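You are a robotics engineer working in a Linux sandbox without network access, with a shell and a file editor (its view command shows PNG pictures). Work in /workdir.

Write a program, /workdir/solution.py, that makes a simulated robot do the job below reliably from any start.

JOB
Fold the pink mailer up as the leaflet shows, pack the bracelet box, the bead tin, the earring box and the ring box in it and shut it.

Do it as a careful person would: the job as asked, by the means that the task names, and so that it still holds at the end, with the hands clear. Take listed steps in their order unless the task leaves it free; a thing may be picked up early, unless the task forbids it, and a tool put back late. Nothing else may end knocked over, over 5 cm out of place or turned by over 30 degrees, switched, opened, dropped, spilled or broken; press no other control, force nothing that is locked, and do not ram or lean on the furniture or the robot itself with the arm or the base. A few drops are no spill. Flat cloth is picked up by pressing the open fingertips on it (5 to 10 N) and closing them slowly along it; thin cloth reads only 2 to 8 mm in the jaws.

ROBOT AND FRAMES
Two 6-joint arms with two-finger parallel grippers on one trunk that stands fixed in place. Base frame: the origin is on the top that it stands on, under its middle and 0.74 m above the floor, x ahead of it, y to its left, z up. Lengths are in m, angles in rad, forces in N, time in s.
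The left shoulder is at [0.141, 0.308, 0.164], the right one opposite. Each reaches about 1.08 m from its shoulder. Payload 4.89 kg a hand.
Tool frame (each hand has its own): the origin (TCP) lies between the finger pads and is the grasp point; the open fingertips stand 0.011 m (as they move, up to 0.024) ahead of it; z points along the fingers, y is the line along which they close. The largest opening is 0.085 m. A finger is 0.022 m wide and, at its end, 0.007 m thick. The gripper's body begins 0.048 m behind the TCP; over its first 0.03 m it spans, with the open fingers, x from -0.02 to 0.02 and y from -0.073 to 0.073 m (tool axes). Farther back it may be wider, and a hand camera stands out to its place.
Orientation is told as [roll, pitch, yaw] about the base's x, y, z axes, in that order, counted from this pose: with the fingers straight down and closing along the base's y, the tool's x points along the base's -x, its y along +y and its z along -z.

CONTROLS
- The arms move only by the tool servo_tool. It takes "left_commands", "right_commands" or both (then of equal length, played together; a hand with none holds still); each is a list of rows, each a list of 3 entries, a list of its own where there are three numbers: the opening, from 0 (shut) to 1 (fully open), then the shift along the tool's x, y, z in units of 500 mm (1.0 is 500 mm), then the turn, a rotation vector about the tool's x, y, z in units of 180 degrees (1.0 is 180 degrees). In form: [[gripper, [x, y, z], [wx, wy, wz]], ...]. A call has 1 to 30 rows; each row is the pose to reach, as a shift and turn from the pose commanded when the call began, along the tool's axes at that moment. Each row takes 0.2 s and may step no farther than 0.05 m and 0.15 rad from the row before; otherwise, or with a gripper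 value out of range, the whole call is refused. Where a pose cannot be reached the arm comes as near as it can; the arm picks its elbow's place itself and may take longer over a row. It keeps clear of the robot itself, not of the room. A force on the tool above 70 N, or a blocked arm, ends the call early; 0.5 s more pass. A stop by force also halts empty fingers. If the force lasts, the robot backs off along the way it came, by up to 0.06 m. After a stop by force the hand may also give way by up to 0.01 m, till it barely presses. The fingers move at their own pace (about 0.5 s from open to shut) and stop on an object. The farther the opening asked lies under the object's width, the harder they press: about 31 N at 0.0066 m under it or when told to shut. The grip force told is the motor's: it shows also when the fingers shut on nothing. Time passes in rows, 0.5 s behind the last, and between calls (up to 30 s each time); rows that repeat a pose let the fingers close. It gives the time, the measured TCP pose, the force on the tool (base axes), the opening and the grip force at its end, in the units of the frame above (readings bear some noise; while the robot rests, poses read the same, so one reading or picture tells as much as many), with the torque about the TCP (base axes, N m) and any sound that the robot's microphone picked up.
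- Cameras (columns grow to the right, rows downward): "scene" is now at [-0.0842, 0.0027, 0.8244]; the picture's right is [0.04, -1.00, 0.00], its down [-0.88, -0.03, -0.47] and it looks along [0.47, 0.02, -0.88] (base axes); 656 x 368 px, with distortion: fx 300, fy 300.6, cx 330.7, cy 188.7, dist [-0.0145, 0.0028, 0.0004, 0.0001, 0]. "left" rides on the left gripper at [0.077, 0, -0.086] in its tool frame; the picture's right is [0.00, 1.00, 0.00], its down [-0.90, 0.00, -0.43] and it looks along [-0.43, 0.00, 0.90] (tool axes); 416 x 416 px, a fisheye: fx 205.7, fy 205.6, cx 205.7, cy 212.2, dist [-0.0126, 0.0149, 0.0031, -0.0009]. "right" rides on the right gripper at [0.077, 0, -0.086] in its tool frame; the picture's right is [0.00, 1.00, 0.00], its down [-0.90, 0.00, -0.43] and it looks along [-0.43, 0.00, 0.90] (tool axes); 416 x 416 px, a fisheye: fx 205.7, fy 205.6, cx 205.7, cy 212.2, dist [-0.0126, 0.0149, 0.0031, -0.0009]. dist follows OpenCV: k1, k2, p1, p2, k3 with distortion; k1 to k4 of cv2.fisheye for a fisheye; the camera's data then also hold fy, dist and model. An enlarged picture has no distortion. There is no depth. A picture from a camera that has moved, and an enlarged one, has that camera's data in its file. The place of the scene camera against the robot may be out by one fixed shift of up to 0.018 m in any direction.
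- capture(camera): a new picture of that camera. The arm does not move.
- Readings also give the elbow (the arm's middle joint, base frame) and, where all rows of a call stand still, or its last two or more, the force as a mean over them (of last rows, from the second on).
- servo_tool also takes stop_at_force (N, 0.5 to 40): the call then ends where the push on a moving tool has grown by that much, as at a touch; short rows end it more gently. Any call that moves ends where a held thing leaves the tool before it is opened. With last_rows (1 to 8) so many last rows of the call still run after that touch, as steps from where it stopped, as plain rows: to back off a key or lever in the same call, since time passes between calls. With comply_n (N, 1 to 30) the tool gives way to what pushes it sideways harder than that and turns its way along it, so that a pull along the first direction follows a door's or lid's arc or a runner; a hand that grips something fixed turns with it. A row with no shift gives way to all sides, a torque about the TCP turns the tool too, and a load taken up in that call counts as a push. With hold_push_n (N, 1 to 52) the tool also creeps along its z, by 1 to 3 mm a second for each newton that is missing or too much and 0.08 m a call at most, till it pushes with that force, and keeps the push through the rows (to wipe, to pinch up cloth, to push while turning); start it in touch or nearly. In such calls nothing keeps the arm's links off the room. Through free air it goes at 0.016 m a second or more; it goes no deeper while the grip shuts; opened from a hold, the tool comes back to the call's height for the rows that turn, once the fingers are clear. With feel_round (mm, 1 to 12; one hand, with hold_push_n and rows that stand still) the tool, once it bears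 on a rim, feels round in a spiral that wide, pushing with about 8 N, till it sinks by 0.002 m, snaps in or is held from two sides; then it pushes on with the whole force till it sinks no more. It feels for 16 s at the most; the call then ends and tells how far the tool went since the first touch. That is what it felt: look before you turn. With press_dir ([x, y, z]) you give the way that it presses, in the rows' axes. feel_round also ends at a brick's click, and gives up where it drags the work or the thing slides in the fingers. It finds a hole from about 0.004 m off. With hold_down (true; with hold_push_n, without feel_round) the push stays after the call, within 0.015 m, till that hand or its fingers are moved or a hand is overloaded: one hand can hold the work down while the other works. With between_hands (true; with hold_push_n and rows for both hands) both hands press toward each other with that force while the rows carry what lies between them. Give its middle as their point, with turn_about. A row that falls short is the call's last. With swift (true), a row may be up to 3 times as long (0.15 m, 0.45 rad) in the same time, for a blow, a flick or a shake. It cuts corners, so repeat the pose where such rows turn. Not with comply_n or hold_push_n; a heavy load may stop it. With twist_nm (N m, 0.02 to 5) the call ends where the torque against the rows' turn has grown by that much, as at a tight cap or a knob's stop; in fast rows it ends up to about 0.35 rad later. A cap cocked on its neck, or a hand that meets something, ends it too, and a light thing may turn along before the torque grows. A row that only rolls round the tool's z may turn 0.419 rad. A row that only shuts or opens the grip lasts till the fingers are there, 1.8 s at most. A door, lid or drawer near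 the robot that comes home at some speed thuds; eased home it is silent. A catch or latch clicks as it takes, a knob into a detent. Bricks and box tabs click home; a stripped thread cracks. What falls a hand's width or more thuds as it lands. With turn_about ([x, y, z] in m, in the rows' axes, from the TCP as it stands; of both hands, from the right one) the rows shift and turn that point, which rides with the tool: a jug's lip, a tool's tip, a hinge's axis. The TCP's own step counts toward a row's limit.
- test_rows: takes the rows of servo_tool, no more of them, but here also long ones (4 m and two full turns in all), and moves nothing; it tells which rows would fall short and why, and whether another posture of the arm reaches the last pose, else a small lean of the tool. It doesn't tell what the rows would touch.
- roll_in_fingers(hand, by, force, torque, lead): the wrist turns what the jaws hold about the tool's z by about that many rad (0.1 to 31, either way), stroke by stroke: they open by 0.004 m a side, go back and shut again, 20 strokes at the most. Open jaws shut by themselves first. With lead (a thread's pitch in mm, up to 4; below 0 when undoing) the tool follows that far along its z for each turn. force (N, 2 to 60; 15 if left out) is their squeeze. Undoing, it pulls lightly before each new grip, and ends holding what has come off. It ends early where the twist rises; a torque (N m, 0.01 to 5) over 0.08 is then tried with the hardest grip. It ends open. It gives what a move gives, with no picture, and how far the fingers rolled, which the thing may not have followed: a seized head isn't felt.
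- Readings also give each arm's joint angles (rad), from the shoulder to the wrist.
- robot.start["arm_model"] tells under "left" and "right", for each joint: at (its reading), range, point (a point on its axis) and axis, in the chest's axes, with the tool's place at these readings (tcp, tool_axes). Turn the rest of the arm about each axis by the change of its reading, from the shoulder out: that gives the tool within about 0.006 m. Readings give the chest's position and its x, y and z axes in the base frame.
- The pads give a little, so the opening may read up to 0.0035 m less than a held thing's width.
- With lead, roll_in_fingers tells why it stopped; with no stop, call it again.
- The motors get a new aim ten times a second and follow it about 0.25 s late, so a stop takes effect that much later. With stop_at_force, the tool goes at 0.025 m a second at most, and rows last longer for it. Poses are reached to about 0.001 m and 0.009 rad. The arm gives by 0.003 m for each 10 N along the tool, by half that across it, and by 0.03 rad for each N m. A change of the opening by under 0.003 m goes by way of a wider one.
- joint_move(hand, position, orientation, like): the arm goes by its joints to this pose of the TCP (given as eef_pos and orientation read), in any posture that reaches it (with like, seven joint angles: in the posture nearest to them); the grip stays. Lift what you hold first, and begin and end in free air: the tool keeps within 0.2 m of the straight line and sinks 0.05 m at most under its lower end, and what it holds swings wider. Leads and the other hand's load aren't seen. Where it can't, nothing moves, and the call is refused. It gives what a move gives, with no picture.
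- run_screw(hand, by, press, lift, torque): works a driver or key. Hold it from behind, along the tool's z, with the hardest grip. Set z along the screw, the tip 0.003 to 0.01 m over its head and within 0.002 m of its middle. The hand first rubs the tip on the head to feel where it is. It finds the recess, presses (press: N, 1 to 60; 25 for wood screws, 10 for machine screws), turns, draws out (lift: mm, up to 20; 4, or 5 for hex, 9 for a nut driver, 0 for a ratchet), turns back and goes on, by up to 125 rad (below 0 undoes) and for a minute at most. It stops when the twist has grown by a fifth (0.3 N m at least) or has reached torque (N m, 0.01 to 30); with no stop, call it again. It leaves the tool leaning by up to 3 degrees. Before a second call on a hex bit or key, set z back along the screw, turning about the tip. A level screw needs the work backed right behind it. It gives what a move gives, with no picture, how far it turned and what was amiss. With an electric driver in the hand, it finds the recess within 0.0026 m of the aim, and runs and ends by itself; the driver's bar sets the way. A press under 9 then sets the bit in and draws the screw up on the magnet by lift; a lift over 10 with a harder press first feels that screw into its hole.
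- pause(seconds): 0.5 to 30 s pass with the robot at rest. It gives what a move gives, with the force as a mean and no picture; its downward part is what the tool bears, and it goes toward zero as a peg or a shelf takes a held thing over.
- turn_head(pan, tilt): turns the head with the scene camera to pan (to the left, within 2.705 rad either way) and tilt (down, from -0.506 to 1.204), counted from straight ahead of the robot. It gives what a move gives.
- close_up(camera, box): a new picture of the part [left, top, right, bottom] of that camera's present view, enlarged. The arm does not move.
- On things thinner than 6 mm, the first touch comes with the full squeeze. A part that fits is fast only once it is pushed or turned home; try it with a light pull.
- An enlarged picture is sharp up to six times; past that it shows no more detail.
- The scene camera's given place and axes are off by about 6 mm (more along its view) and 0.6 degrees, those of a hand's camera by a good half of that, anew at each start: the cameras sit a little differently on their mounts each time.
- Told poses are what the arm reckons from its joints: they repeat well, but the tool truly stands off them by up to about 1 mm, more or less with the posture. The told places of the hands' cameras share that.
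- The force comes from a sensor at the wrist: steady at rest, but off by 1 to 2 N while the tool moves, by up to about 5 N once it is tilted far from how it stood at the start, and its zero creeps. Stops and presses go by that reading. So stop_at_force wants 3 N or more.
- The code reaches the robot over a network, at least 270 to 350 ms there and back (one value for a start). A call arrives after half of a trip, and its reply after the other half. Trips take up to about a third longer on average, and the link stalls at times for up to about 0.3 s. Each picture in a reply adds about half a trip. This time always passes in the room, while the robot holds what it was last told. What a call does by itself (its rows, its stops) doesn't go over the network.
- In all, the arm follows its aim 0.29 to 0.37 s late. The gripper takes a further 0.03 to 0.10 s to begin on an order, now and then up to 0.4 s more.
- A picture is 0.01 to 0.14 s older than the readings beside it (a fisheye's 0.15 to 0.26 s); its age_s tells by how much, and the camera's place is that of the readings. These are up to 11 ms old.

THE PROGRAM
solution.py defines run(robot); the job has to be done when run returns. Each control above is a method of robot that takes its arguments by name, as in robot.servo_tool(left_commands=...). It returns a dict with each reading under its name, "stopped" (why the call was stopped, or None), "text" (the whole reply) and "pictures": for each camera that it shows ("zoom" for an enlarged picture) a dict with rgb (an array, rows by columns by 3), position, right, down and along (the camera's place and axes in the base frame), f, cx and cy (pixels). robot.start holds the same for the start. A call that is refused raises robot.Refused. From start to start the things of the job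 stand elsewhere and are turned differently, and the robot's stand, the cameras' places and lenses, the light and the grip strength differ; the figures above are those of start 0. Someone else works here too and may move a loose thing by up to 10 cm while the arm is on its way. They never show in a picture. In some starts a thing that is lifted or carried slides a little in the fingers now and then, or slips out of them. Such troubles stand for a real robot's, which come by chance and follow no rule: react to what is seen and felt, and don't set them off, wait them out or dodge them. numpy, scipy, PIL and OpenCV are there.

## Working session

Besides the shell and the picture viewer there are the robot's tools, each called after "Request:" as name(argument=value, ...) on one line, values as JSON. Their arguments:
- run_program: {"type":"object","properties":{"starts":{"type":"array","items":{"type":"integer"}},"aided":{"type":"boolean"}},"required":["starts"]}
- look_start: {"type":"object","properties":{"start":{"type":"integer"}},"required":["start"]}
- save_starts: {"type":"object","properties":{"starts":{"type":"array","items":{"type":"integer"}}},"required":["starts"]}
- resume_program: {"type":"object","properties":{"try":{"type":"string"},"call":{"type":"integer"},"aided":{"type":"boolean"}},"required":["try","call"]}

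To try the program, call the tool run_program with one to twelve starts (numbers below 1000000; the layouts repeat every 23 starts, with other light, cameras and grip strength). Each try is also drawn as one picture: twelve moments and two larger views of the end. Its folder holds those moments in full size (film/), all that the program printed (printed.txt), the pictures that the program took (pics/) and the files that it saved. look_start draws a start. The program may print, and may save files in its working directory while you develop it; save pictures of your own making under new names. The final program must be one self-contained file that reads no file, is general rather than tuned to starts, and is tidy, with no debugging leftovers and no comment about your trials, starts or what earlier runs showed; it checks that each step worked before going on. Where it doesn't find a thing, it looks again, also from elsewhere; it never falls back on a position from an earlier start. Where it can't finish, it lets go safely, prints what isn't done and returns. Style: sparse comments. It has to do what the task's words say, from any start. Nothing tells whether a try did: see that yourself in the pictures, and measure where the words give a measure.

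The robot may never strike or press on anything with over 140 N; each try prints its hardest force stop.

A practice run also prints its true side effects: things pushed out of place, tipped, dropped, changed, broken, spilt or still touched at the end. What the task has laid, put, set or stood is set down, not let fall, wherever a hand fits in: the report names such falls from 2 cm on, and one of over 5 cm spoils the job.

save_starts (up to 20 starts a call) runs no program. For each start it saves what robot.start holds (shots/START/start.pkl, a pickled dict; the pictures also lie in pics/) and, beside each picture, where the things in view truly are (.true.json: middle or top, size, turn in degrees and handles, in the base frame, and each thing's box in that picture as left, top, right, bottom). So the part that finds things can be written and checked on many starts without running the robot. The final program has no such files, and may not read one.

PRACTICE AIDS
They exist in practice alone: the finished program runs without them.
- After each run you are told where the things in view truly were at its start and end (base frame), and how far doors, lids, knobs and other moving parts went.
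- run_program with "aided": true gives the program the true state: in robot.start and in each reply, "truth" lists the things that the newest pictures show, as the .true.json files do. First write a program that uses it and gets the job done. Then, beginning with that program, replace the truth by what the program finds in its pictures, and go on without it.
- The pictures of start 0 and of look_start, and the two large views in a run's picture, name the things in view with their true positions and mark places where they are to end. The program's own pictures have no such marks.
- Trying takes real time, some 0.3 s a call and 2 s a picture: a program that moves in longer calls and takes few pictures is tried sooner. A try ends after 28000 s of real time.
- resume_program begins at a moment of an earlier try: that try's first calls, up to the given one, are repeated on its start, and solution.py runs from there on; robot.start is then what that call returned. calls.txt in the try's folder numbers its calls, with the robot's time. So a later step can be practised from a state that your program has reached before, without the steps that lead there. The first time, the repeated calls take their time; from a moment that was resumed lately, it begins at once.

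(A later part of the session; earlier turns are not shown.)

```bash
cd /workdir && ls -la src dev && wc -l src/* dev/*.py
```

```text
dev:
total 6636
drwxr-xr-x 2 agent agent    4096 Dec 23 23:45 .
drwxr-xr-x 8 agent agent    4096 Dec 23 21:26 ..
-rw-r--r-- 1 agent agent    2302 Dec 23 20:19 base0.py
-rw-r--r-- 1 agent agent    3982 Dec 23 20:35 bot0.py
-rw-r--r-- 1 agent agent    4755 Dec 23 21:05 bot1.py
-rw-r--r-- 1 agent agent    1922 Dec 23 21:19 cal.py
-rw-r--r-- 1 agent agent    1740 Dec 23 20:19 cam.py
-rw-r--r-- 1 agent agent     544 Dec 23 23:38 d1.py
-rw-r--r-- 1 agent agent     718 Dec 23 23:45 d2.py
-rw-r--r-- 1 agent agent    1011 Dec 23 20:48 e.py
-rw-r--r-- 1 agent agent    1958 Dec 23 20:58 e12.py
-rw-r--r-- 1 agent agent     563 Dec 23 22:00 f2.py
-rw-r--r-- 1 agent agent    3034 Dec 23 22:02 f3.py
-rw-r--r-- 1 agent agent    4507 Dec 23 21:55 fm.py
-rw-r--r-- 1 agent agent     641 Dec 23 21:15 ik.py
-rw-r--r-- 1 agent agent    2725 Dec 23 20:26 kin.py
-rwxr-xr-x 1 agent agent      87 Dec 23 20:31 last.sh
-rw-r--r-- 1 agent agent     864 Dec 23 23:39 lrun.py
-rw-r--r-- 1 agent agent    3436 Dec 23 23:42 lt.py
-rwxr-xr-x 1 agent agent     312 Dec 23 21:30 mk.sh
-rw-r--r-- 1 agent agent    4868 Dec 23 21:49 o1.py
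-rw-r--r-- 1 agent agent    1382 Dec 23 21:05 ops.py
-rw-r--r-- 1 agent agent 6599396 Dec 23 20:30 ortho.npy
-rw-r--r-- 1 agent agent    1343 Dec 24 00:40 plan.py
-rwxr-xr-x 1 agent agent     120 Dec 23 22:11 py
-rw-r--r-- 1 agent agent     255 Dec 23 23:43 r1.py
-rw-r--r-- 1 agent agent    4000 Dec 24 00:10 r2.py
-rw-r--r-- 1 agent agent   16973 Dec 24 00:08 sim.py
-rw-r--r-- 1 agent agent   16954 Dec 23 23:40 sim_tabs.py
-rw-r--r-- 1 agent agent    1979 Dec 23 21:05 t1.py
-rw-r--r-- 1 agent agent    2870 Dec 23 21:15 t2.py
-rw-r--r-- 1 agent agent     906 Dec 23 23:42 t3.py
-rw-r--r-- 1 agent agent     902 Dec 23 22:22 world.py
-rw-r--r-- 1 agent agent    4671 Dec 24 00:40 x.py
-rw-r--r-- 1 agent agent    4401 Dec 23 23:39 x_old.py

src:
total 64
drwxr-xr-x 2 agent agent 4096 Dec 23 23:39 .
drwxr-xr-x 8 agent agent 4096 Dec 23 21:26 ..
-rw-r--r-- 1 agent agent 8341 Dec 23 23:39 a_geometry.py
-rw-r--r-- 1 agent agent 2840 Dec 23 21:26 b_mailer.py
-rw-r--r-- 1 agent agent 7123 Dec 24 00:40 c_motion.py
-rw-r--r-- 1 agent agent 9157 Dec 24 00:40 d_steps.py
-rw-r--r-- 1 agent agent 9282 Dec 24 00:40 e_plan.py
-rw-r--r-- 1 agent agent 7514 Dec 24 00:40 h_job.py
   231 src/a_geometry.py
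    61 src/b_mailer.py
   147 src/c_motion.py
   187 src/d_steps.py
   165 src/e_plan.py
   169 src/h_job.py
    43 dev/base0.py
    74 dev/bot0.py
    81 dev/bot1.py
    34 dev/cal.py
    34 dev/cam.py
     5 dev/d1.py
     7 dev/d2.py
    23 dev/e.py
    35 dev/e12.py
     9 dev/f2.py
    37 dev/f3.py
    58 dev/fm.py
     9 dev/ik.py
    86 dev/kin.py
    16 dev/lrun.py
    47 dev/lt.py
    81 dev/o1.py
    21 dev/ops.py
    26 dev/plan.py
     7 dev/r1.py
    56 dev/r2.py
   215 dev/sim.py
   215 dev/sim_tabs.py
    33 dev/t1.py
    45 dev/t2.py
    15 dev/t3.py
    10 dev/world.py
    72 dev/x.py
    65 dev/x_old.py
  2419 total
```

```bash
cd /workdir && cat src/a_geometry.py src/b_mailer.py
```

```text
"""Folds the pink mailer, packs the four things in it and shuts it. Lengths are in mm, angles in degrees."""
import cv2
import numpy as np
from scipy import ndimage, optimize, sparse
from scipy.spatial import cKDTree
from scipy.spatial.transform import Rotation

HANDS = ('left', 'right')
OTHER = {'left': 'right', 'right': 'left'}
X, Y, Z = np.eye(3)
DOWN = np.diag([-1., 1., -1.])
FLIP_Y = np.array([1., -1., 1.])


class Failed(Exception):
    """A step cannot be done."""


def sin(a):
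    return np.sin(np.radians(a))


def cos(a):
    return np.cos(np.radians(a))


def atan2(y, x):
    return np.degrees(np.arctan2(y, x))


def wrap(a, period=360):
    return (a + period / 2) % period - period / 2


def about(axis, a):
    """Rotations by the angles a about the x, y or z axis."""
    i, j = (axis + 1) % 3, (axis + 2) % 3
    R = np.zeros(np.shape(a) + (3, 3))
    R[..., axis, axis] = 1
    R[..., i, i] = R[..., j, j] = cos(a)
    R[..., j, i] = sin(a)
    R[..., i, j] = -sin(a)
    return R


def rx(a):
    return about(0, a)


def ry(a):
    return about(1, a)


def rz(a):
    return about(2, a)


def rotvec(R):
    return cv2.Rodrigues(np.ascontiguousarray(R))[0].ravel()


def tool(camera, lean=0, toward=0):
    """Fingers down, the camera toward one azimuth and the wrist leaning toward another."""
    return rz(toward) @ ry(lean) @ rz(camera - toward + 180) @ DOWN


def tip_ahead(opening):
    return np.sqrt(57.15 ** 2 - (opening / 2 - 6) ** 2) - 32.83


class Pose:
    """A hand's fingertips, axes and opening."""

    def __init__(self, tip, R, opening=0):
        self.tip, self.R, self.opening = np.asarray(tip, float), R, opening

    @property
    def tcp(self):
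        return self.tip - tip_ahead(self.opening) * self.R[:, 2]

    def shifted(self, x=0, y=0, z=0):
        return Pose(self.tip + (x, y, z), self.R, self.opening)

    def at(self, z):
        return self.shifted(z=z - self.tip[2])

    def back(self, by):
        return self.shifted(*(-by * self.R[:, 2]))

    def opened(self, opening):
        return Pose(self.tip, self.R, opening)

    def mirrored(self, sx=1, sy=1):
        s = np.array([sx, sy, 1.])
        return Pose(self.tip * s, s[:, None] * self.R * (1, sx * sy, 1), self.opening)

    def placed(self, place):
        """From the frame that lies at place (x, y, yaw) to the frame around it."""
        R = rz(place[2])
        return Pose(R @ self.tip + (place[0], place[1], 0), R @ self.R, self.opening)

    def seen_from(self, place):
        return self.shifted(-place[0], -place[1]).placed((0, 0, -place[2]))

    def toward(self, other, u):
        turn = cv2.Rodrigues(u * rotvec(self.R.T @ other.R))[0]
        return Pose(self.tip + u * (other.tip - self.tip), self.R @ turn,
                    self.opening + u * (other.opening - self.opening))


def to_base(points, place):
    return np.asarray(points, float) @ rz(place[2]).T + (place[0], place[1], 0)


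def to_local(points, place):
    return (np.asarray(points, float) - (place[0], place[1], 0)) @ rz(place[2])


def line(a, b, spacing):
    a, b = np.asarray(a, float), np.asarray(b, float)
    return np.linspace(a, b, int(np.ceil(np.linalg.norm(b - a) / spacing)) + 1)


def in_steps(poses, step, turn=8):
    """The poses after the first, with more between them."""
    out = []
    for a, b in zip(poses, poses[1:]):
        angle = np.degrees(np.linalg.norm(rotvec(a.R.T @ b.R)))
        way = max(np.linalg.norm(b.tip - a.tip), np.linalg.norm(b.tcp - a.tcp) * min(1, step / 40))
        n = int(np.ceil(max(way / step, angle / turn, abs(b.opening - a.opening) / min(30, 1.5 * step), 0.5) - 1e-6))
        out += [a.toward(b, i / n) for i in range(1, n + 1)]
    return out


# The arms. The left one mirrors the right.

ARM_BASE = np.array([60., -420., 164.])
TOOL_ZERO = np.array([[-1., 0, 0], [0, 0, 1], [0, 1, 0]])
JOINT_MIN = np.array([-170, -95, 2, -66, 15, -175])
JOINT_MAX = np.array([170, 112, 164, 273, 165, 175])


def links(hand, q):
    """Points along the arm and the axes of its links, for rows of joint angles."""
    R1 = rz(q[:, 0])
    upper, lower = (R1 @ ry(q[:, 1]))[..., 2], (R1 @ ry(q[:, 1] + q[:, 2]))[..., 2]
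    R4 = R1 @ ry(q[:, 1] + q[:, 2] - q[:, 3])
    R = R4 @ rx(-q[:, 4]) @ ry(q[:, 5]) @ TOOL_ZERO
    side, cross = R1[..., 1], R4[..., 0]
    shoulder = ARM_BASE + 138 * side
    elbow = ARM_BASE + 7 * side + 425 * upper
    forearm = elbow + 392 * lower
    wrist = forearm + 127 * side + 100 * cross
    parts = [shoulder, elbow, forearm, wrist, side, upper, lower, cross]
    if hand == 'left':
        return [p * FLIP_Y for p in parts] + [FLIP_Y[:, None] * R * FLIP_Y]
    return parts + [R]


def forward(hand, q, opening):
    parts = links(hand, q)
    return [Pose(wrist + (242 + tip_ahead(w)) * R[:, 2], R, w)
            for wrist, R, w in zip(parts[3], parts[-1], np.broadcast_to(opening, len(q)))]


def inverse(hand, tcp, R):
    """Rows of joint angles with the elbow up; nan where a pose is out of reach."""
    if hand == 'left':
        tcp, R = tcp * FLIP_Y, FLIP_Y[:, None] * R * FLIP_Y
    w = tcp - 242 * R[..., 2] - ARM_BASE
    with np.errstate(invalid='ignore'):
        out = np.sqrt(w[:, 0] ** 2 + w[:, 1] ** 2 - 134 ** 2)
        q1 = wrap(atan2(w[:, 1], w[:, 0]) - atan2(134, out))
        R = rz(-q1) @ R
        q5 = np.degrees(np.arccos(np.clip(R[:, 1, 2], -1, 1)))
        pitch = atan2(-R[:, 0, 2], -R[:, 2, 2])
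        a, b = out - 100 * cos(pitch), w[:, 2] + 100 * sin(pitch)
        q3 = np.degrees(np.arccos((a * a + b * b - 425 ** 2 - 392 ** 2) / (2 * 425 * 392)))
    q2 = atan2(a, b) - atan2(392 * sin(q3), 425 + 392 * cos(q3))
    E = rx(q5) @ ry(-pitch) @ R @ TOOL_ZERO.T
    return np.stack([q1, q2, q3, q2 + q3 - pitch, q5, atan2(E[:, 0, 2], E[:, 0, 0])], -1)


def joints(hand, poses):
    return inverse(hand, np.array([p.tcp for p in poses]), np.array([p.R for p in poses]))


# Balls that fill an arm: (place along the link, radius).
SHOULDER = [(-60, 62), (-20, 62), (20, 62)]
UPPER_ARM = [(s, 52) for s in range(70, 400, 50)]
ELBOW = [(20, 57), (80, 57), (140, 57)]
FOREARM = [(s, 41) for s in range(60, 380, 40)]
WRIST_1 = [(s, 42) for s in (-20, 15, 50, 85, 120)]
WRIST_2 = [(-122, 42), (-78, 42), (-38, 42)]
BARREL = [(s, 41) for s in (-20, 10, 45, 80, 110, 135)]
MOUNTS = [((-38, 0, -96), 22), ((80, 0, -96), 22), ((52, 0, -110), 12), ((0, 20, -65), 22), ((0, -20, -65), 22)]
FINGER = [(4, 8, 11), (5, 24, 12), (16, 46, 17)]
ARM_BALLS = SHOULDER + UPPER_ARM + ELBOW + FOREARM + WRIST_1 + WRIST_2 + BARREL
RADII = np.array([b[-1] for b in ARM_BALLS + MOUNTS] + 2 * [18] + 2 * [f[-1] for f in FINGER], float)
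INBOARD = len(SHOULDER + UPPER_ARM)
OUTBOARD = len(SHOULDER + UPPER_ARM + ELBOW + FOREARM + WRIST_1)
GRIPPER = len(ARM_BALLS) - 3
FINGERS = len(RADII) - 2 * len(FINGER)


def balls(hand, q, opening):
    shoulder, elbow, forearm, wrist, side, upper, lower, cross, R = links(hand, q)
    w = np.broadcast_to(opening, len(q))[:, None]
    along, across = R[..., 2], R[..., 1]
    tcp = wrist + 242 * along
    out = [start + s * way for group, start, way in (
        (SHOULDER, shoulder, side), (UPPER_ARM, shoulder, upper), (ELBOW, elbow, side), (FOREARM, elbow, lower),
        (WRIST_1, forearm, side), (WRIST_2, wrist, cross), (BARREL, wrist, along)) for s, _ in group]
    out += [tcp + R @ np.array(p, float) for p, _ in MOUNTS]
    out += [tcp + s * (45 + 0.15 * w) * across - 55 * along for s in (1, -1)]
    out += [tcp + s * (w / 2 + y) * across + (tip_ahead(w) - z) * along for s in (1, -1) for y, z, _ in FINGER]
    return np.stack(out, 1)


def gaps(a, radii_a, b, radii_b):
    """For each row, the least gap between two sets of balls."""
    square = (a * a).sum(-1)[..., :, None] + (b * b).sum(-1)[..., None, :] - 2 * a @ np.swapaxes(b, -1, -2)
    return (np.sqrt(np.maximum(square, 0)) - radii_a[:, None] - radii_b).min((-1, -2))


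POST = [(line((0, 0, 10), (0, 0, 40), 15), 47), (line((-50, 0, 80), (50, 0, 80), 20), 28),
        (line((20, 0, 100), (-130, 0, 800), 25), 26), (line((-100, 0, 820), (-84, 0, 824), 20), 55)]
POST_BALLS = np.vstack([p for p, _ in POST])
POST_RADII = np.concatenate([np.full(len(p), r, float) for p, r in POST])
PEDESTAL = {hand: line((60, y, 20), (60, y, 184), 45) for hand, y in zip(HANDS, (420, -420))}
PEDESTAL_RADII = np.array([75., 62, 62, 62, 62])


# The mailer, in its own frame: x to its right, y toward the lid.

def rectangle(x0, x1, y0, y1):
    return [(x0, y0), (x1, y0), (x1, y1), (x0, y1)]


def cut_blank():
    """name: (parent, outline, a point of the crease, its direction), parents first."""
    ear = [(83.5, 57.4), (131, 57.6), (135, 62), (135, 100), (110, 114), (83.5, 116.5)]
    wing = [(78, 120), (88, 122), (97, 127), (108, 136), (120, 149), (131, 167), (131, 204.5), (78, 223)]
    tuck = [(-73, 227.6), (73, 227.6), (73, 268), (68, 279), (57, 284.6), (-57, 284.6), (-68, 279), (-73, 268)]
    notch = [(10.5 * cos(a), 10.5 * sin(a) - 117.7) for a in range(0, 181, 30)]
    front = [(-83.5, -56), (83.5, -56), (83.5, -117.7)] + notch + [(-83.5, -117.7)]
    panels = {'base': (None, rectangle(-85.8, 85.8, -56, 56), (0, 0), X),
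              'front': ('base', front, (0, -56), -X),
              'back': ('base', rectangle(-83.5, 83.5, 56, 118), (0, 56), X),
              'lid': ('back', rectangle(-78, 78, 118, 227.6), (0, 118), X),
              'tuck': ('lid', tuck, (0, 227.6), X)}
    for s in (1, -1):
        for name, parent, outline, x in (
                ('front ear', 'front', [(x, -y) for x, y in ear], 83.5), ('back ear', 'back', ear, 83.5),
                ('wing', 'lid', wing, 78), ('outer', 'base', rectangle(85.8, 147.8, -56.6, 56.6), 85.8),
                ('top', ('outer', s), rectangle(147.8, 152.8, -54.5, 54.5), 147.8),
                ('inner', ('top', s), [(152.8, -54.5), (213.7, -52), (213.7, 52), (152.8, 54.5)], 152.8)):
            panels[name, s] = (parent, [(s * x, y) for x, y in outline], (s * x, 0), -s * Y)
    return panels


PANELS = cut_blank()


def panel_frames(angles):
    frames = {None: (np.eye(3), Z * 0.9)}
    for name, (parent, _, point, axis) in PANELS.items():
        R, t = frames[parent]
        turn = cv2.Rodrigues(np.radians(angles.get(name, 0)) * axis)[0]
        point = np.append(point, 0)
        frames[name] = (R @ turn, t + R @ (point - turn @ point))
    return frames


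def outlines(angles):
    frames = panel_frames(angles)
    return {name: np.array(PANELS[name][1]) @ frames[name][0][:, :2].T + frames[name][1] for name in PANELS}


def filled(outline, spacing=14):
    outline = np.array(outline, np.float32)
    rim = np.vstack([line(a, b, spacing)[:-1] for a, b in zip(outline, np.roll(outline, -1, 0))])
    grid = np.stack(np.meshgrid(*map(np.arange, outline.min(0), outline.max(0), (spacing, spacing))), -1).reshape(-1, 2)
    return np.vstack([rim] + [p for p in grid if cv2.pointPolygonTest(outline, tuple(map(float, p)), True) > 4])


PANEL_POINTS = {name: filled(panel[1]) for name, panel in PANELS.items()}


def surface(angles):
    frames = panel_frames(angles)
    return np.vstack([points @ frames[name][0][:, :2].T + frames[name][1] for name, points in PANEL_POINTS.items()])
```

```bash
cd /workdir && cat src/c_motion.py src/d_steps.py
```

```text
# Moving the arms.

def own_room(hand, q, B):
    """For each row, the room to spare against the joints' ends, the arm itself, the post and the table."""
    outer, radii = B[:, OUTBOARD - 5:], RADII[OUTBOARD - 5:]
    room = np.min([
        10 * np.minimum(q - JOINT_MIN, JOINT_MAX - q).min(1),
        gaps(outer, radii, B[:, :INBOARD], RADII[:INBOARD]) - 30,
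        gaps(outer, radii, PEDESTAL[hand], PEDESTAL_RADII) - 28,
        gaps(B, RADII, POST_BALLS, POST_RADII) - 16,
        (B[:, :GRIPPER, 2] - RADII[:GRIPPER]).min(1) - 40], 0)
    return np.nan_to_num(room, nan=-999)


def room_to(tree, B, radii=RADII):
    distance = tree.query(np.nan_to_num(B), distance_upper_bound=160)[0]
    return (np.minimum(distance, 160) - radii).min(-1)


def room_between(A, B):
    """Arm against arm; two grippers may come closer than the links."""
    inner, outer = np.s_[..., :GRIPPER, :], np.s_[..., GRIPPER:, :]
    return np.minimum.reduce([gaps(A[inner], RADII[:GRIPPER], B, RADII) - 22,
                              gaps(A[outer], RADII[GRIPPER:], B[inner], RADII[:GRIPPER]) - 22,
                              gaps(A[outer], RADII[GRIPPER:], B[outer], RADII[GRIPPER:]) - 4])


def joint_line(a, b):
    return np.linspace(a, b, int(np.ceil(np.abs((b - a) * (2, 2, 2, 1, 1, 0.7)).max() / 4)) + 2)


class Arms:
    def __init__(self, robot):
        self.robot, self.reply = robot, robot.start
        self.aim = {hand: self.pose(hand) for hand in HANDS}
        self.random = np.random.default_rng(0)

    def call(self, control, **arguments):
        reply = getattr(self.robot, control)(**arguments)
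        if 'left_eef_pos' in reply:
            self.reply = reply
        return reply

    def pose(self, hand):
        R = Rotation.from_euler('xyz', self.reply[hand + '_orientation']).as_matrix() @ DOWN
        opening = np.clip(1000 * self.reply[hand + '_grip_width'], 0, 85)
        return Pose(1000 * np.array(self.reply[hand + '_eef_pos']) + tip_ahead(opening) * R[:, 2], R, opening)

    def force(self, hand):
        return np.array(self.reply[hand + '_wrist_force'])

    def balls(self, hand):
        return balls(hand, joints(hand, [self.aim[hand]]), self.aim[hand].opening)

    def play(self, paths, **options):
        """Plays rows of poses for one hand or both. Returns what the microphone and the stops told."""
        count = max(map(len, paths.values()))
        paths = {hand: path + path[-1:] * (count - len(path)) for hand, path in paths.items()}
        text, done = '', 0
        while done < count:
            rows = {hand: [] for hand in paths}
            for i in range(done, min(count, done + 30)):
                turns = {hand: rotvec(self.aim[hand].R.T @ path[i].R) for hand, path in paths.items()}
                if max(map(np.linalg.norm, turns.values())) > 2.4:
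                    break
                for hand, path in paths.items():
                    shift = self.aim[hand].R.T @ (path[i].tcp - self.aim[hand].tcp) / 500
                    grip = float(np.clip(path[i].opening / 85, 0, 1))
                    rows[hand].append([grip, shift.tolist(), (turns[hand] / np.pi).tolist()])
                done = i + 1
            reply = self.call('servo_tool', **{hand + '_commands': r for hand, r in rows.items()}, **options)
            text += reply['text']
            for hand, path in paths.items():
                self.aim[hand] = path[done - 1]
            if reply['stopped'] or 'out of reach' in reply['text']:
                for hand in HANDS if reply['stopped'] else paths:
                    now, opening = self.pose(hand), self.aim[hand].opening
                    self.aim[hand] = Pose(now.tcp + tip_ahead(opening) * now.R[:, 2], now.R, opening)
                if 'left the tool' in text:
                    rest = {hand: path[int(reply['stopped'].split()[3]) - 1 + done - len(rows[hand]):]
                            for hand, path in paths.items()}
                    return text + self.play({hand: in_steps([self.aim[hand]] + path, 48, 8.5) for hand, path in rest.items()})
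                if reply['stopped'] and 'stop_at_force' in options:
                    break
                raise Failed('a move fell short: %s' % (reply['stopped'] or 'out of reach'))
        return text

    def move(self, hand, poses, step=40, turn=8, **options):
        return self.play({hand: in_steps([self.aim[hand]] + list(poses), step, turn)}, **options)

    def route(self, hand, goal, obstacles, other):
        """Joint angles of a free way to the goal, or None."""
        def plain_room(B, q):
            return np.min([own_room(hand, q, B), room_between(B, other) - 6, room_to(obstacles, B) - 16], 0)

        def room(q):
            """What the ends lack in room is forgiven only near them."""
            B = balls(hand, q, opening)
            away = np.linalg.norm(B[:, None] - ends, axis=-1)[..., OUTBOARD:].max(-1)
            return plain_room(B, q) + np.maximum(lack - 0.15 * np.maximum(away - 25, 0), 0).max(1)

        def free(a, b):
            return room(joint_line(a, b)).min() > 0

        def length(*q):
            return sum(np.linalg.norm((b - a) * (1, 1, 1, 0.6, 0.6, 0.35)) for a, b in zip(q, q[1:]))

        start = self.aim[hand]
        opening = max(start.opening, goal.opening)
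        a, b = joints(hand, [start, goal])
        ends = balls(hand, np.array([a, b]), opening)
        lack = 4 - plain_room(ends, np.array([a, b]))
        if lack.max() > 45:
            return None
        if free(a, b):
            return [a, b]
        above = [joints(hand, [p.at(max(z, p.tip[2])) for z in (150, 220, 300)] + [p.back(70), p.back(160)])
                 for p in (start, goal)]
        middle = np.vstack(above + [(a + b) / 2])
        middle = middle[np.isfinite(middle).all(1)]
        for spread in (0, 12, 25, 40):
            picks = middle[self.random.integers(len(middle), size=60)]
            vias = picks + spread * self.random.normal(size=picks.shape) if spread else middle
            vias = vias[room(vias) > 0]
            firsts, lasts = [v for v in vias if free(a, v)], [v for v in vias if free(v, b)]
            ways = sorted(([a, u, v, b] for u in firsts for v in lasts), key=lambda way: length(*way))
            for way in ways[:60]:
                if free(way[1], way[2]):
                    return way
        return None

    def rows_along(self, hand, way, opening):
        q = np.vstack([np.linspace(a, b, int(np.abs(b - a).max() * 2) + 2) for a, b in zip(way, way[1:])])
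        poses = forward(hand, q, np.linspace(self.aim[hand].opening, opening, len(q)))
        rows = [self.aim[hand]]
        for before, pose in zip(poses, poses[1:]):
            if np.linalg.norm(pose.tcp - rows[-1].tcp) > 48 or np.linalg.norm(rotvec(rows[-1].R.T @ pose.R)) > 0.147:
                rows.append(before)
        return rows[1:] + poses[-1:]

    def travel(self, hand, goal, obstacles):
        way = self.route(hand, goal, obstacles, self.balls(OTHER[hand]))
        if way is not None:
            self.play({hand: self.rows_along(hand, way, goal.opening)})
        return way is not None


# What the hands do, in the mailer's frame. A flap's strokes are written with x pointing outward.

class Stroke:
    """Poses that are played in rows of the given length. The kind tells what is done besides."""

    def __init__(self, step, poses, kind=None):
        self.step, self.poses, self.kind = step, poses, kind


class Way:
    """The strokes of one hand."""

    def __init__(self, *strokes):
        self.strokes = strokes
        self.poses = [p for stroke in strokes for p in stroke.poses]

    def mapped(self, change):
        return Way(*[Stroke(s.step, [change(p) for p in s.poses], s.kind) for s in self.strokes])

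    def placed(self, place):
        return self.mapped(lambda p: p.placed(place))

    def mirrored(self, sx=1, sy=1):
        return self.mapped(lambda p: p.mirrored(sx, sy))


def face(x, z, lean, camera, opening=51, roll=0, yaw=0):
    """Fingers with their narrow sides toward the card, placed by the lower edge of those sides."""
    R = ry(lean) @ rz(yaw) @ rx(roll)
    return Pose(np.array([x, 0, z]) + 11 * R[:, 0], R @ tool(camera), opening)


def behind(crease, radius, angle, lean, camera, opening=51):
    return face(crease + radius * cos(angle), radius * sin(angle), lean, camera, opening)


def touching(x, y, z, R, opening=0):
    """Fingers with their lowest corner at the height z."""
    return Pose((x, y, z + np.abs(R[2, :2]) @ (11, 7 + opening / 2)), R, opening)


def overfold(angle, lean, camera, opening):
    """Presses a wall over to this angle with the fingers' lowest edge."""
    R = tool(camera, lean, 0)
    half = 11 if camera % 180 == 0 else 7
    return touching(56 + 47 * cos(angle) + 0.85 * sin(angle) - half * cos(lean), 0,
                    0.85 + 47 * sin(angle) - 0.85 * cos(angle), R).opened(opening)


def catch(crease, length, camera, slack):
    """One finger lifts the flap's edge by friction, the other gets under it, and both follow it up."""
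    x = crease + length

    def walk(dx, roll, yaw):
        return face(x + dx + 30 * sin(abs(yaw)), 30 * sin(roll), 0, camera, 51, roll, yaw)

    rise = []
    for height, lean in ((10, 3), (16, 9), (24, 15), (34, 21), (46, 25), (0.5 * length + 12, 25), (0.7 * length + 4, 25)):
        angle = np.degrees(np.arcsin(min(height, 0.7 * length + 4) / length))
        radius = length - 1.2 - slack * (angle / 45) ** 1.3
        rise.append(face(crease + radius * cos(angle) + 1.57 - 6 * sin(lean), radius * sin(angle) - 6 * cos(lean),
                         lean, camera, yaw=-3))
    lift = 2 * [walk(-1.2, 0, 3)] + [walk(-1.3, 3, 3)] + 2 * [walk(-1.5, 6, 3)] + [walk(-1.4, 6, 0)] + 2 * [walk(-1.5, 6, -3)]
    return [Stroke(40, [walk(-14, 0, 3).at(60), walk(-14, 0, 3).at(5)]),
            Stroke(10, lift + rise[:5], 'edge'), Stroke(14, rise[5:])]


FRONT_OVER, BACK_OVER = 147, 158


def front_way(x, camera, lean):
    swing = [behind(56, r, a, l, camera) for r, a, l in ((50, 62, 27), (48, 90, lean), (48, 118, lean), (48, 138, lean))]
    return Way(*catch(56, 61.7, camera, 0), Stroke(10, swing), Stroke(6, [overfold(FRONT_OVER, lean, camera, 51)], 'press'),
               Stroke(25, [face(50, 56, lean, camera), face(72, 100, lean, camera)])).placed((x, 0, -90))


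def lid_way(x, camera):
    swing = ((214, 58), (212, 72), (212, 90), (212, 104), (212, 116), (212, 100), (214, 84), (255, 80))
    return Way(*catch(56, 228.6, camera, 6), Stroke(25, [behind(56, r, a, 25, camera) for r, a in swing])).placed((x, 0, 90))


def back_way(x, camera):
    """The shut fingers go in under the lid, so that the wall is pushed and not the lid."""
    def tips(*poses):
        return [face(u, z, lean, camera, 0) for u, z, lean in poses]

    return Way(Stroke(30, tips((285, 135, 28), (245, 62, 28))),
               Stroke(20, tips((195, 34, 38), (152, 20, 48), (120, 22, 50))),
               Stroke(10, tips((96, 32, 50), (78, 44, 48), (56, 50, 45), (30, 43, 45), (14, 33, 45))),
               Stroke(6, [overfold(146, 45, camera, 0)], 'alone'), Stroke(6, [overfold(BACK_OVER, 45, camera, 0)], 'press'),
               Stroke(12, tips((14, 36, 45), (50, 50, 45))),
               Stroke(30, tips((120, 55, 45), (185, 110, 35), (235, 170, 28)))).placed((x, 0, 90))


def ear_way(camera, lean, toward):
    """For the right back ear."""
    def tip(x, y, z):
        return Pose((x, y, z), tool(camera, lean, toward))

    return Way(Stroke(30, [tip(165, 102, 18).back(70), tip(165, 102, 18), tip(122, 100, 15)]),
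               Stroke(12, [tip(116, 60, 15), tip(104, 25, 15), tip(78, 17, 17), tip(56, 25, 17)]),
               Stroke(25, [tip(75, 8, 18), tip(112, 4, 20), tip(112, 4, 20).back(80)]))


def outer_way(camera):
    return Way(*catch(85.8, 129.9, camera, 14), Stroke(14, [behind(85.8, 108, a, 25, camera) for a in (60, 76, 92)]),
               Stroke(25, [behind(85.8, r, a, 25, camera) for r, a in ((110, 72), (150, 66))]))


def jaw(x, z, opening, lean, camera):
    """Jaws across the side wall, placed by the inner finger's tip."""
    return Pose(np.array([x, 0, z]) + opening / 2 * ry(lean) @ X, tool(camera, lean, 0), opening)


def inner_way(camera):
    shut = Pose((83.3, 0, 30), tool(camera))
    return Way(Stroke(25, [jaw(x, z, 50, 25, camera) for x, z in ((225, 110), (200, 70), (165, 62))]),
               Stroke(15, [jaw(x, z, 50, 25, camera) for x, z in ((120, 80), (95, 92))]),
               Stroke(10, [jaw(72, 92, 50, 25, camera), jaw(50, 72, 42, 25, camera)], 'upright'),
               Stroke(8, [jaw(52, 50, 36, 15, camera)]), Stroke(6, [jaw(62, 35, 25, 5, camera)]),
               Stroke(6, [jaw(79, 30, 8, 0, camera)] + 3 * [shut]),
               Stroke(25, [shut.opened(25), shut.opened(25).at(100)]))


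def shove_way(camera, lean, by):
    """Pushes the flat mailer to its left, at the back ear, which is in line with its weight."""
    def tip(x, z):
        return touching(x, 63, z, tool(camera, lean, 90))

    return Way(Stroke(40, [tip(115, 5).back(70), tip(115, 5)]),
               Stroke(8, [tip(152, 0), tip(142 - by, 0)], 'table'), Stroke(30, [tip(146 - by, 1), tip(146 - by, 5).back(70)]))


class Press:
    """The other hand holds the work down with its shut fingers."""

    def __init__(self, x, y, camera, lean, toward, side=1):
        self.pose = touching(x, y, 0, tool(camera, lean, toward)).mirrored(side)
        self.poses = [self.pose, self.pose.back(95)]


class Pinch:
    """A hand has the front wall between its fingers."""

    def __init__(self, x, camera, lean):
        self.x, self.R = x, tool(camera, lean, 0)
        self.poses = [self.at(90), self.at(78).opened(34).back(70)]

    def at(self, wall):
        return Pose((self.x, -56 - 28 * cos(wall), 0.9 + 28 * sin(wall)), rx(90 - wall) @ self.R)


GRIPS = [Pinch(x, camera, lean) for camera in (0, 180) for x, lean in ((0, 0), (45, 22), (-45, -22))]


class Task:
    """A piece of work: the ways to do it, the other hand's holds, the shapes that the card takes and is left in."""

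    def __init__(self, name, ways, holds, shapes, after):
        self.name, self.ways, self.holds, self.shapes, self.after = name, ways, holds, shapes, after


def folding_tasks():
    walls = [
        Task('front wall', [front_way(x, camera, lean) for x in (0, 44, -44) for camera in (0, 180) for lean in (25, 42)],
             [Press(0, 40, *a) for a in ((90, 22, 90), (90, 4, 90), (30, 25, 60), (150, 25, 120))],
             [{'front': a} for a in (25, 45, 90, 140)], {'front': 80}),
        Task('lid', [lid_way(x, camera) for x in (0, 18, -18) for camera in (0, 180)],
             [Press(0, -4, -90, 28, -90)] + [Press(35, 2, -70, 35, -55, s) for s in (1, -1)],
             [{'back': a} for a in (15, 35, 60, 90, 115)], {'back': 42, 'lid': 0}),
        Task('back wall', [back_way(x, camera) for x in (0, 45, -45) for camera in (90, -90)],
             [Press(0, -23, -90, 13, -90)] + [Press(25, -22, -90, 26, -32, s) for s in (1, -1)],
             [{'back': 90}, {'back': 125}, {'back': 158, 'lid': -22}], {'back': 85, 'lid': -22})]
    ears, outer, inner = [], [], []
    for s, side in ((1, 'right '), (-1, 'left ')):
        aside = [Press(-25, 0, 180, 15, 180, s)] + [Press(-15, 0, *a, s) for a in ((-135, 20, -150), (-90, 18, 180), (135, 28, 165))]
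        ways = [ear_way(*a) for a in ((-45, 35, -20), (-90, 33, 0), (0, 35, 0), (180, 35, 0), (-135, 33, -20), (90, 36, 0))]
        for ear, sy in (('front ear', -1), ('back ear', 1)):
            ears.append(Task(side + ear, [way.mirrored(s, sy) for way in ways], aside, [{(ear, s): -20}], {(ear, s): 73}))
        outer.append(Task(side + 'outer wall', [outer_way(camera).mirrored(s) for camera in (0, 180)], aside,
                          [{('outer', s): a} for a in (15, 40, 65, 90)], {('outer', s): 48}))
        inner.append(Task(side + 'inner wall', [inner_way(camera).mirrored(s) for camera in (-90,)],
                          [Pinch(-s * x, camera, -s * lean) for camera in (0, 180) for x, lean in ((35, 0), (40, 20))],
                          [{('outer', s): 90}], {(part, s): 90 for part in ('outer', 'top', 'inner', 'front ear', 'back ear')}))
    return walls + ears[:2] + outer[:1] + ears[2:] + outer[1:] + inner
```

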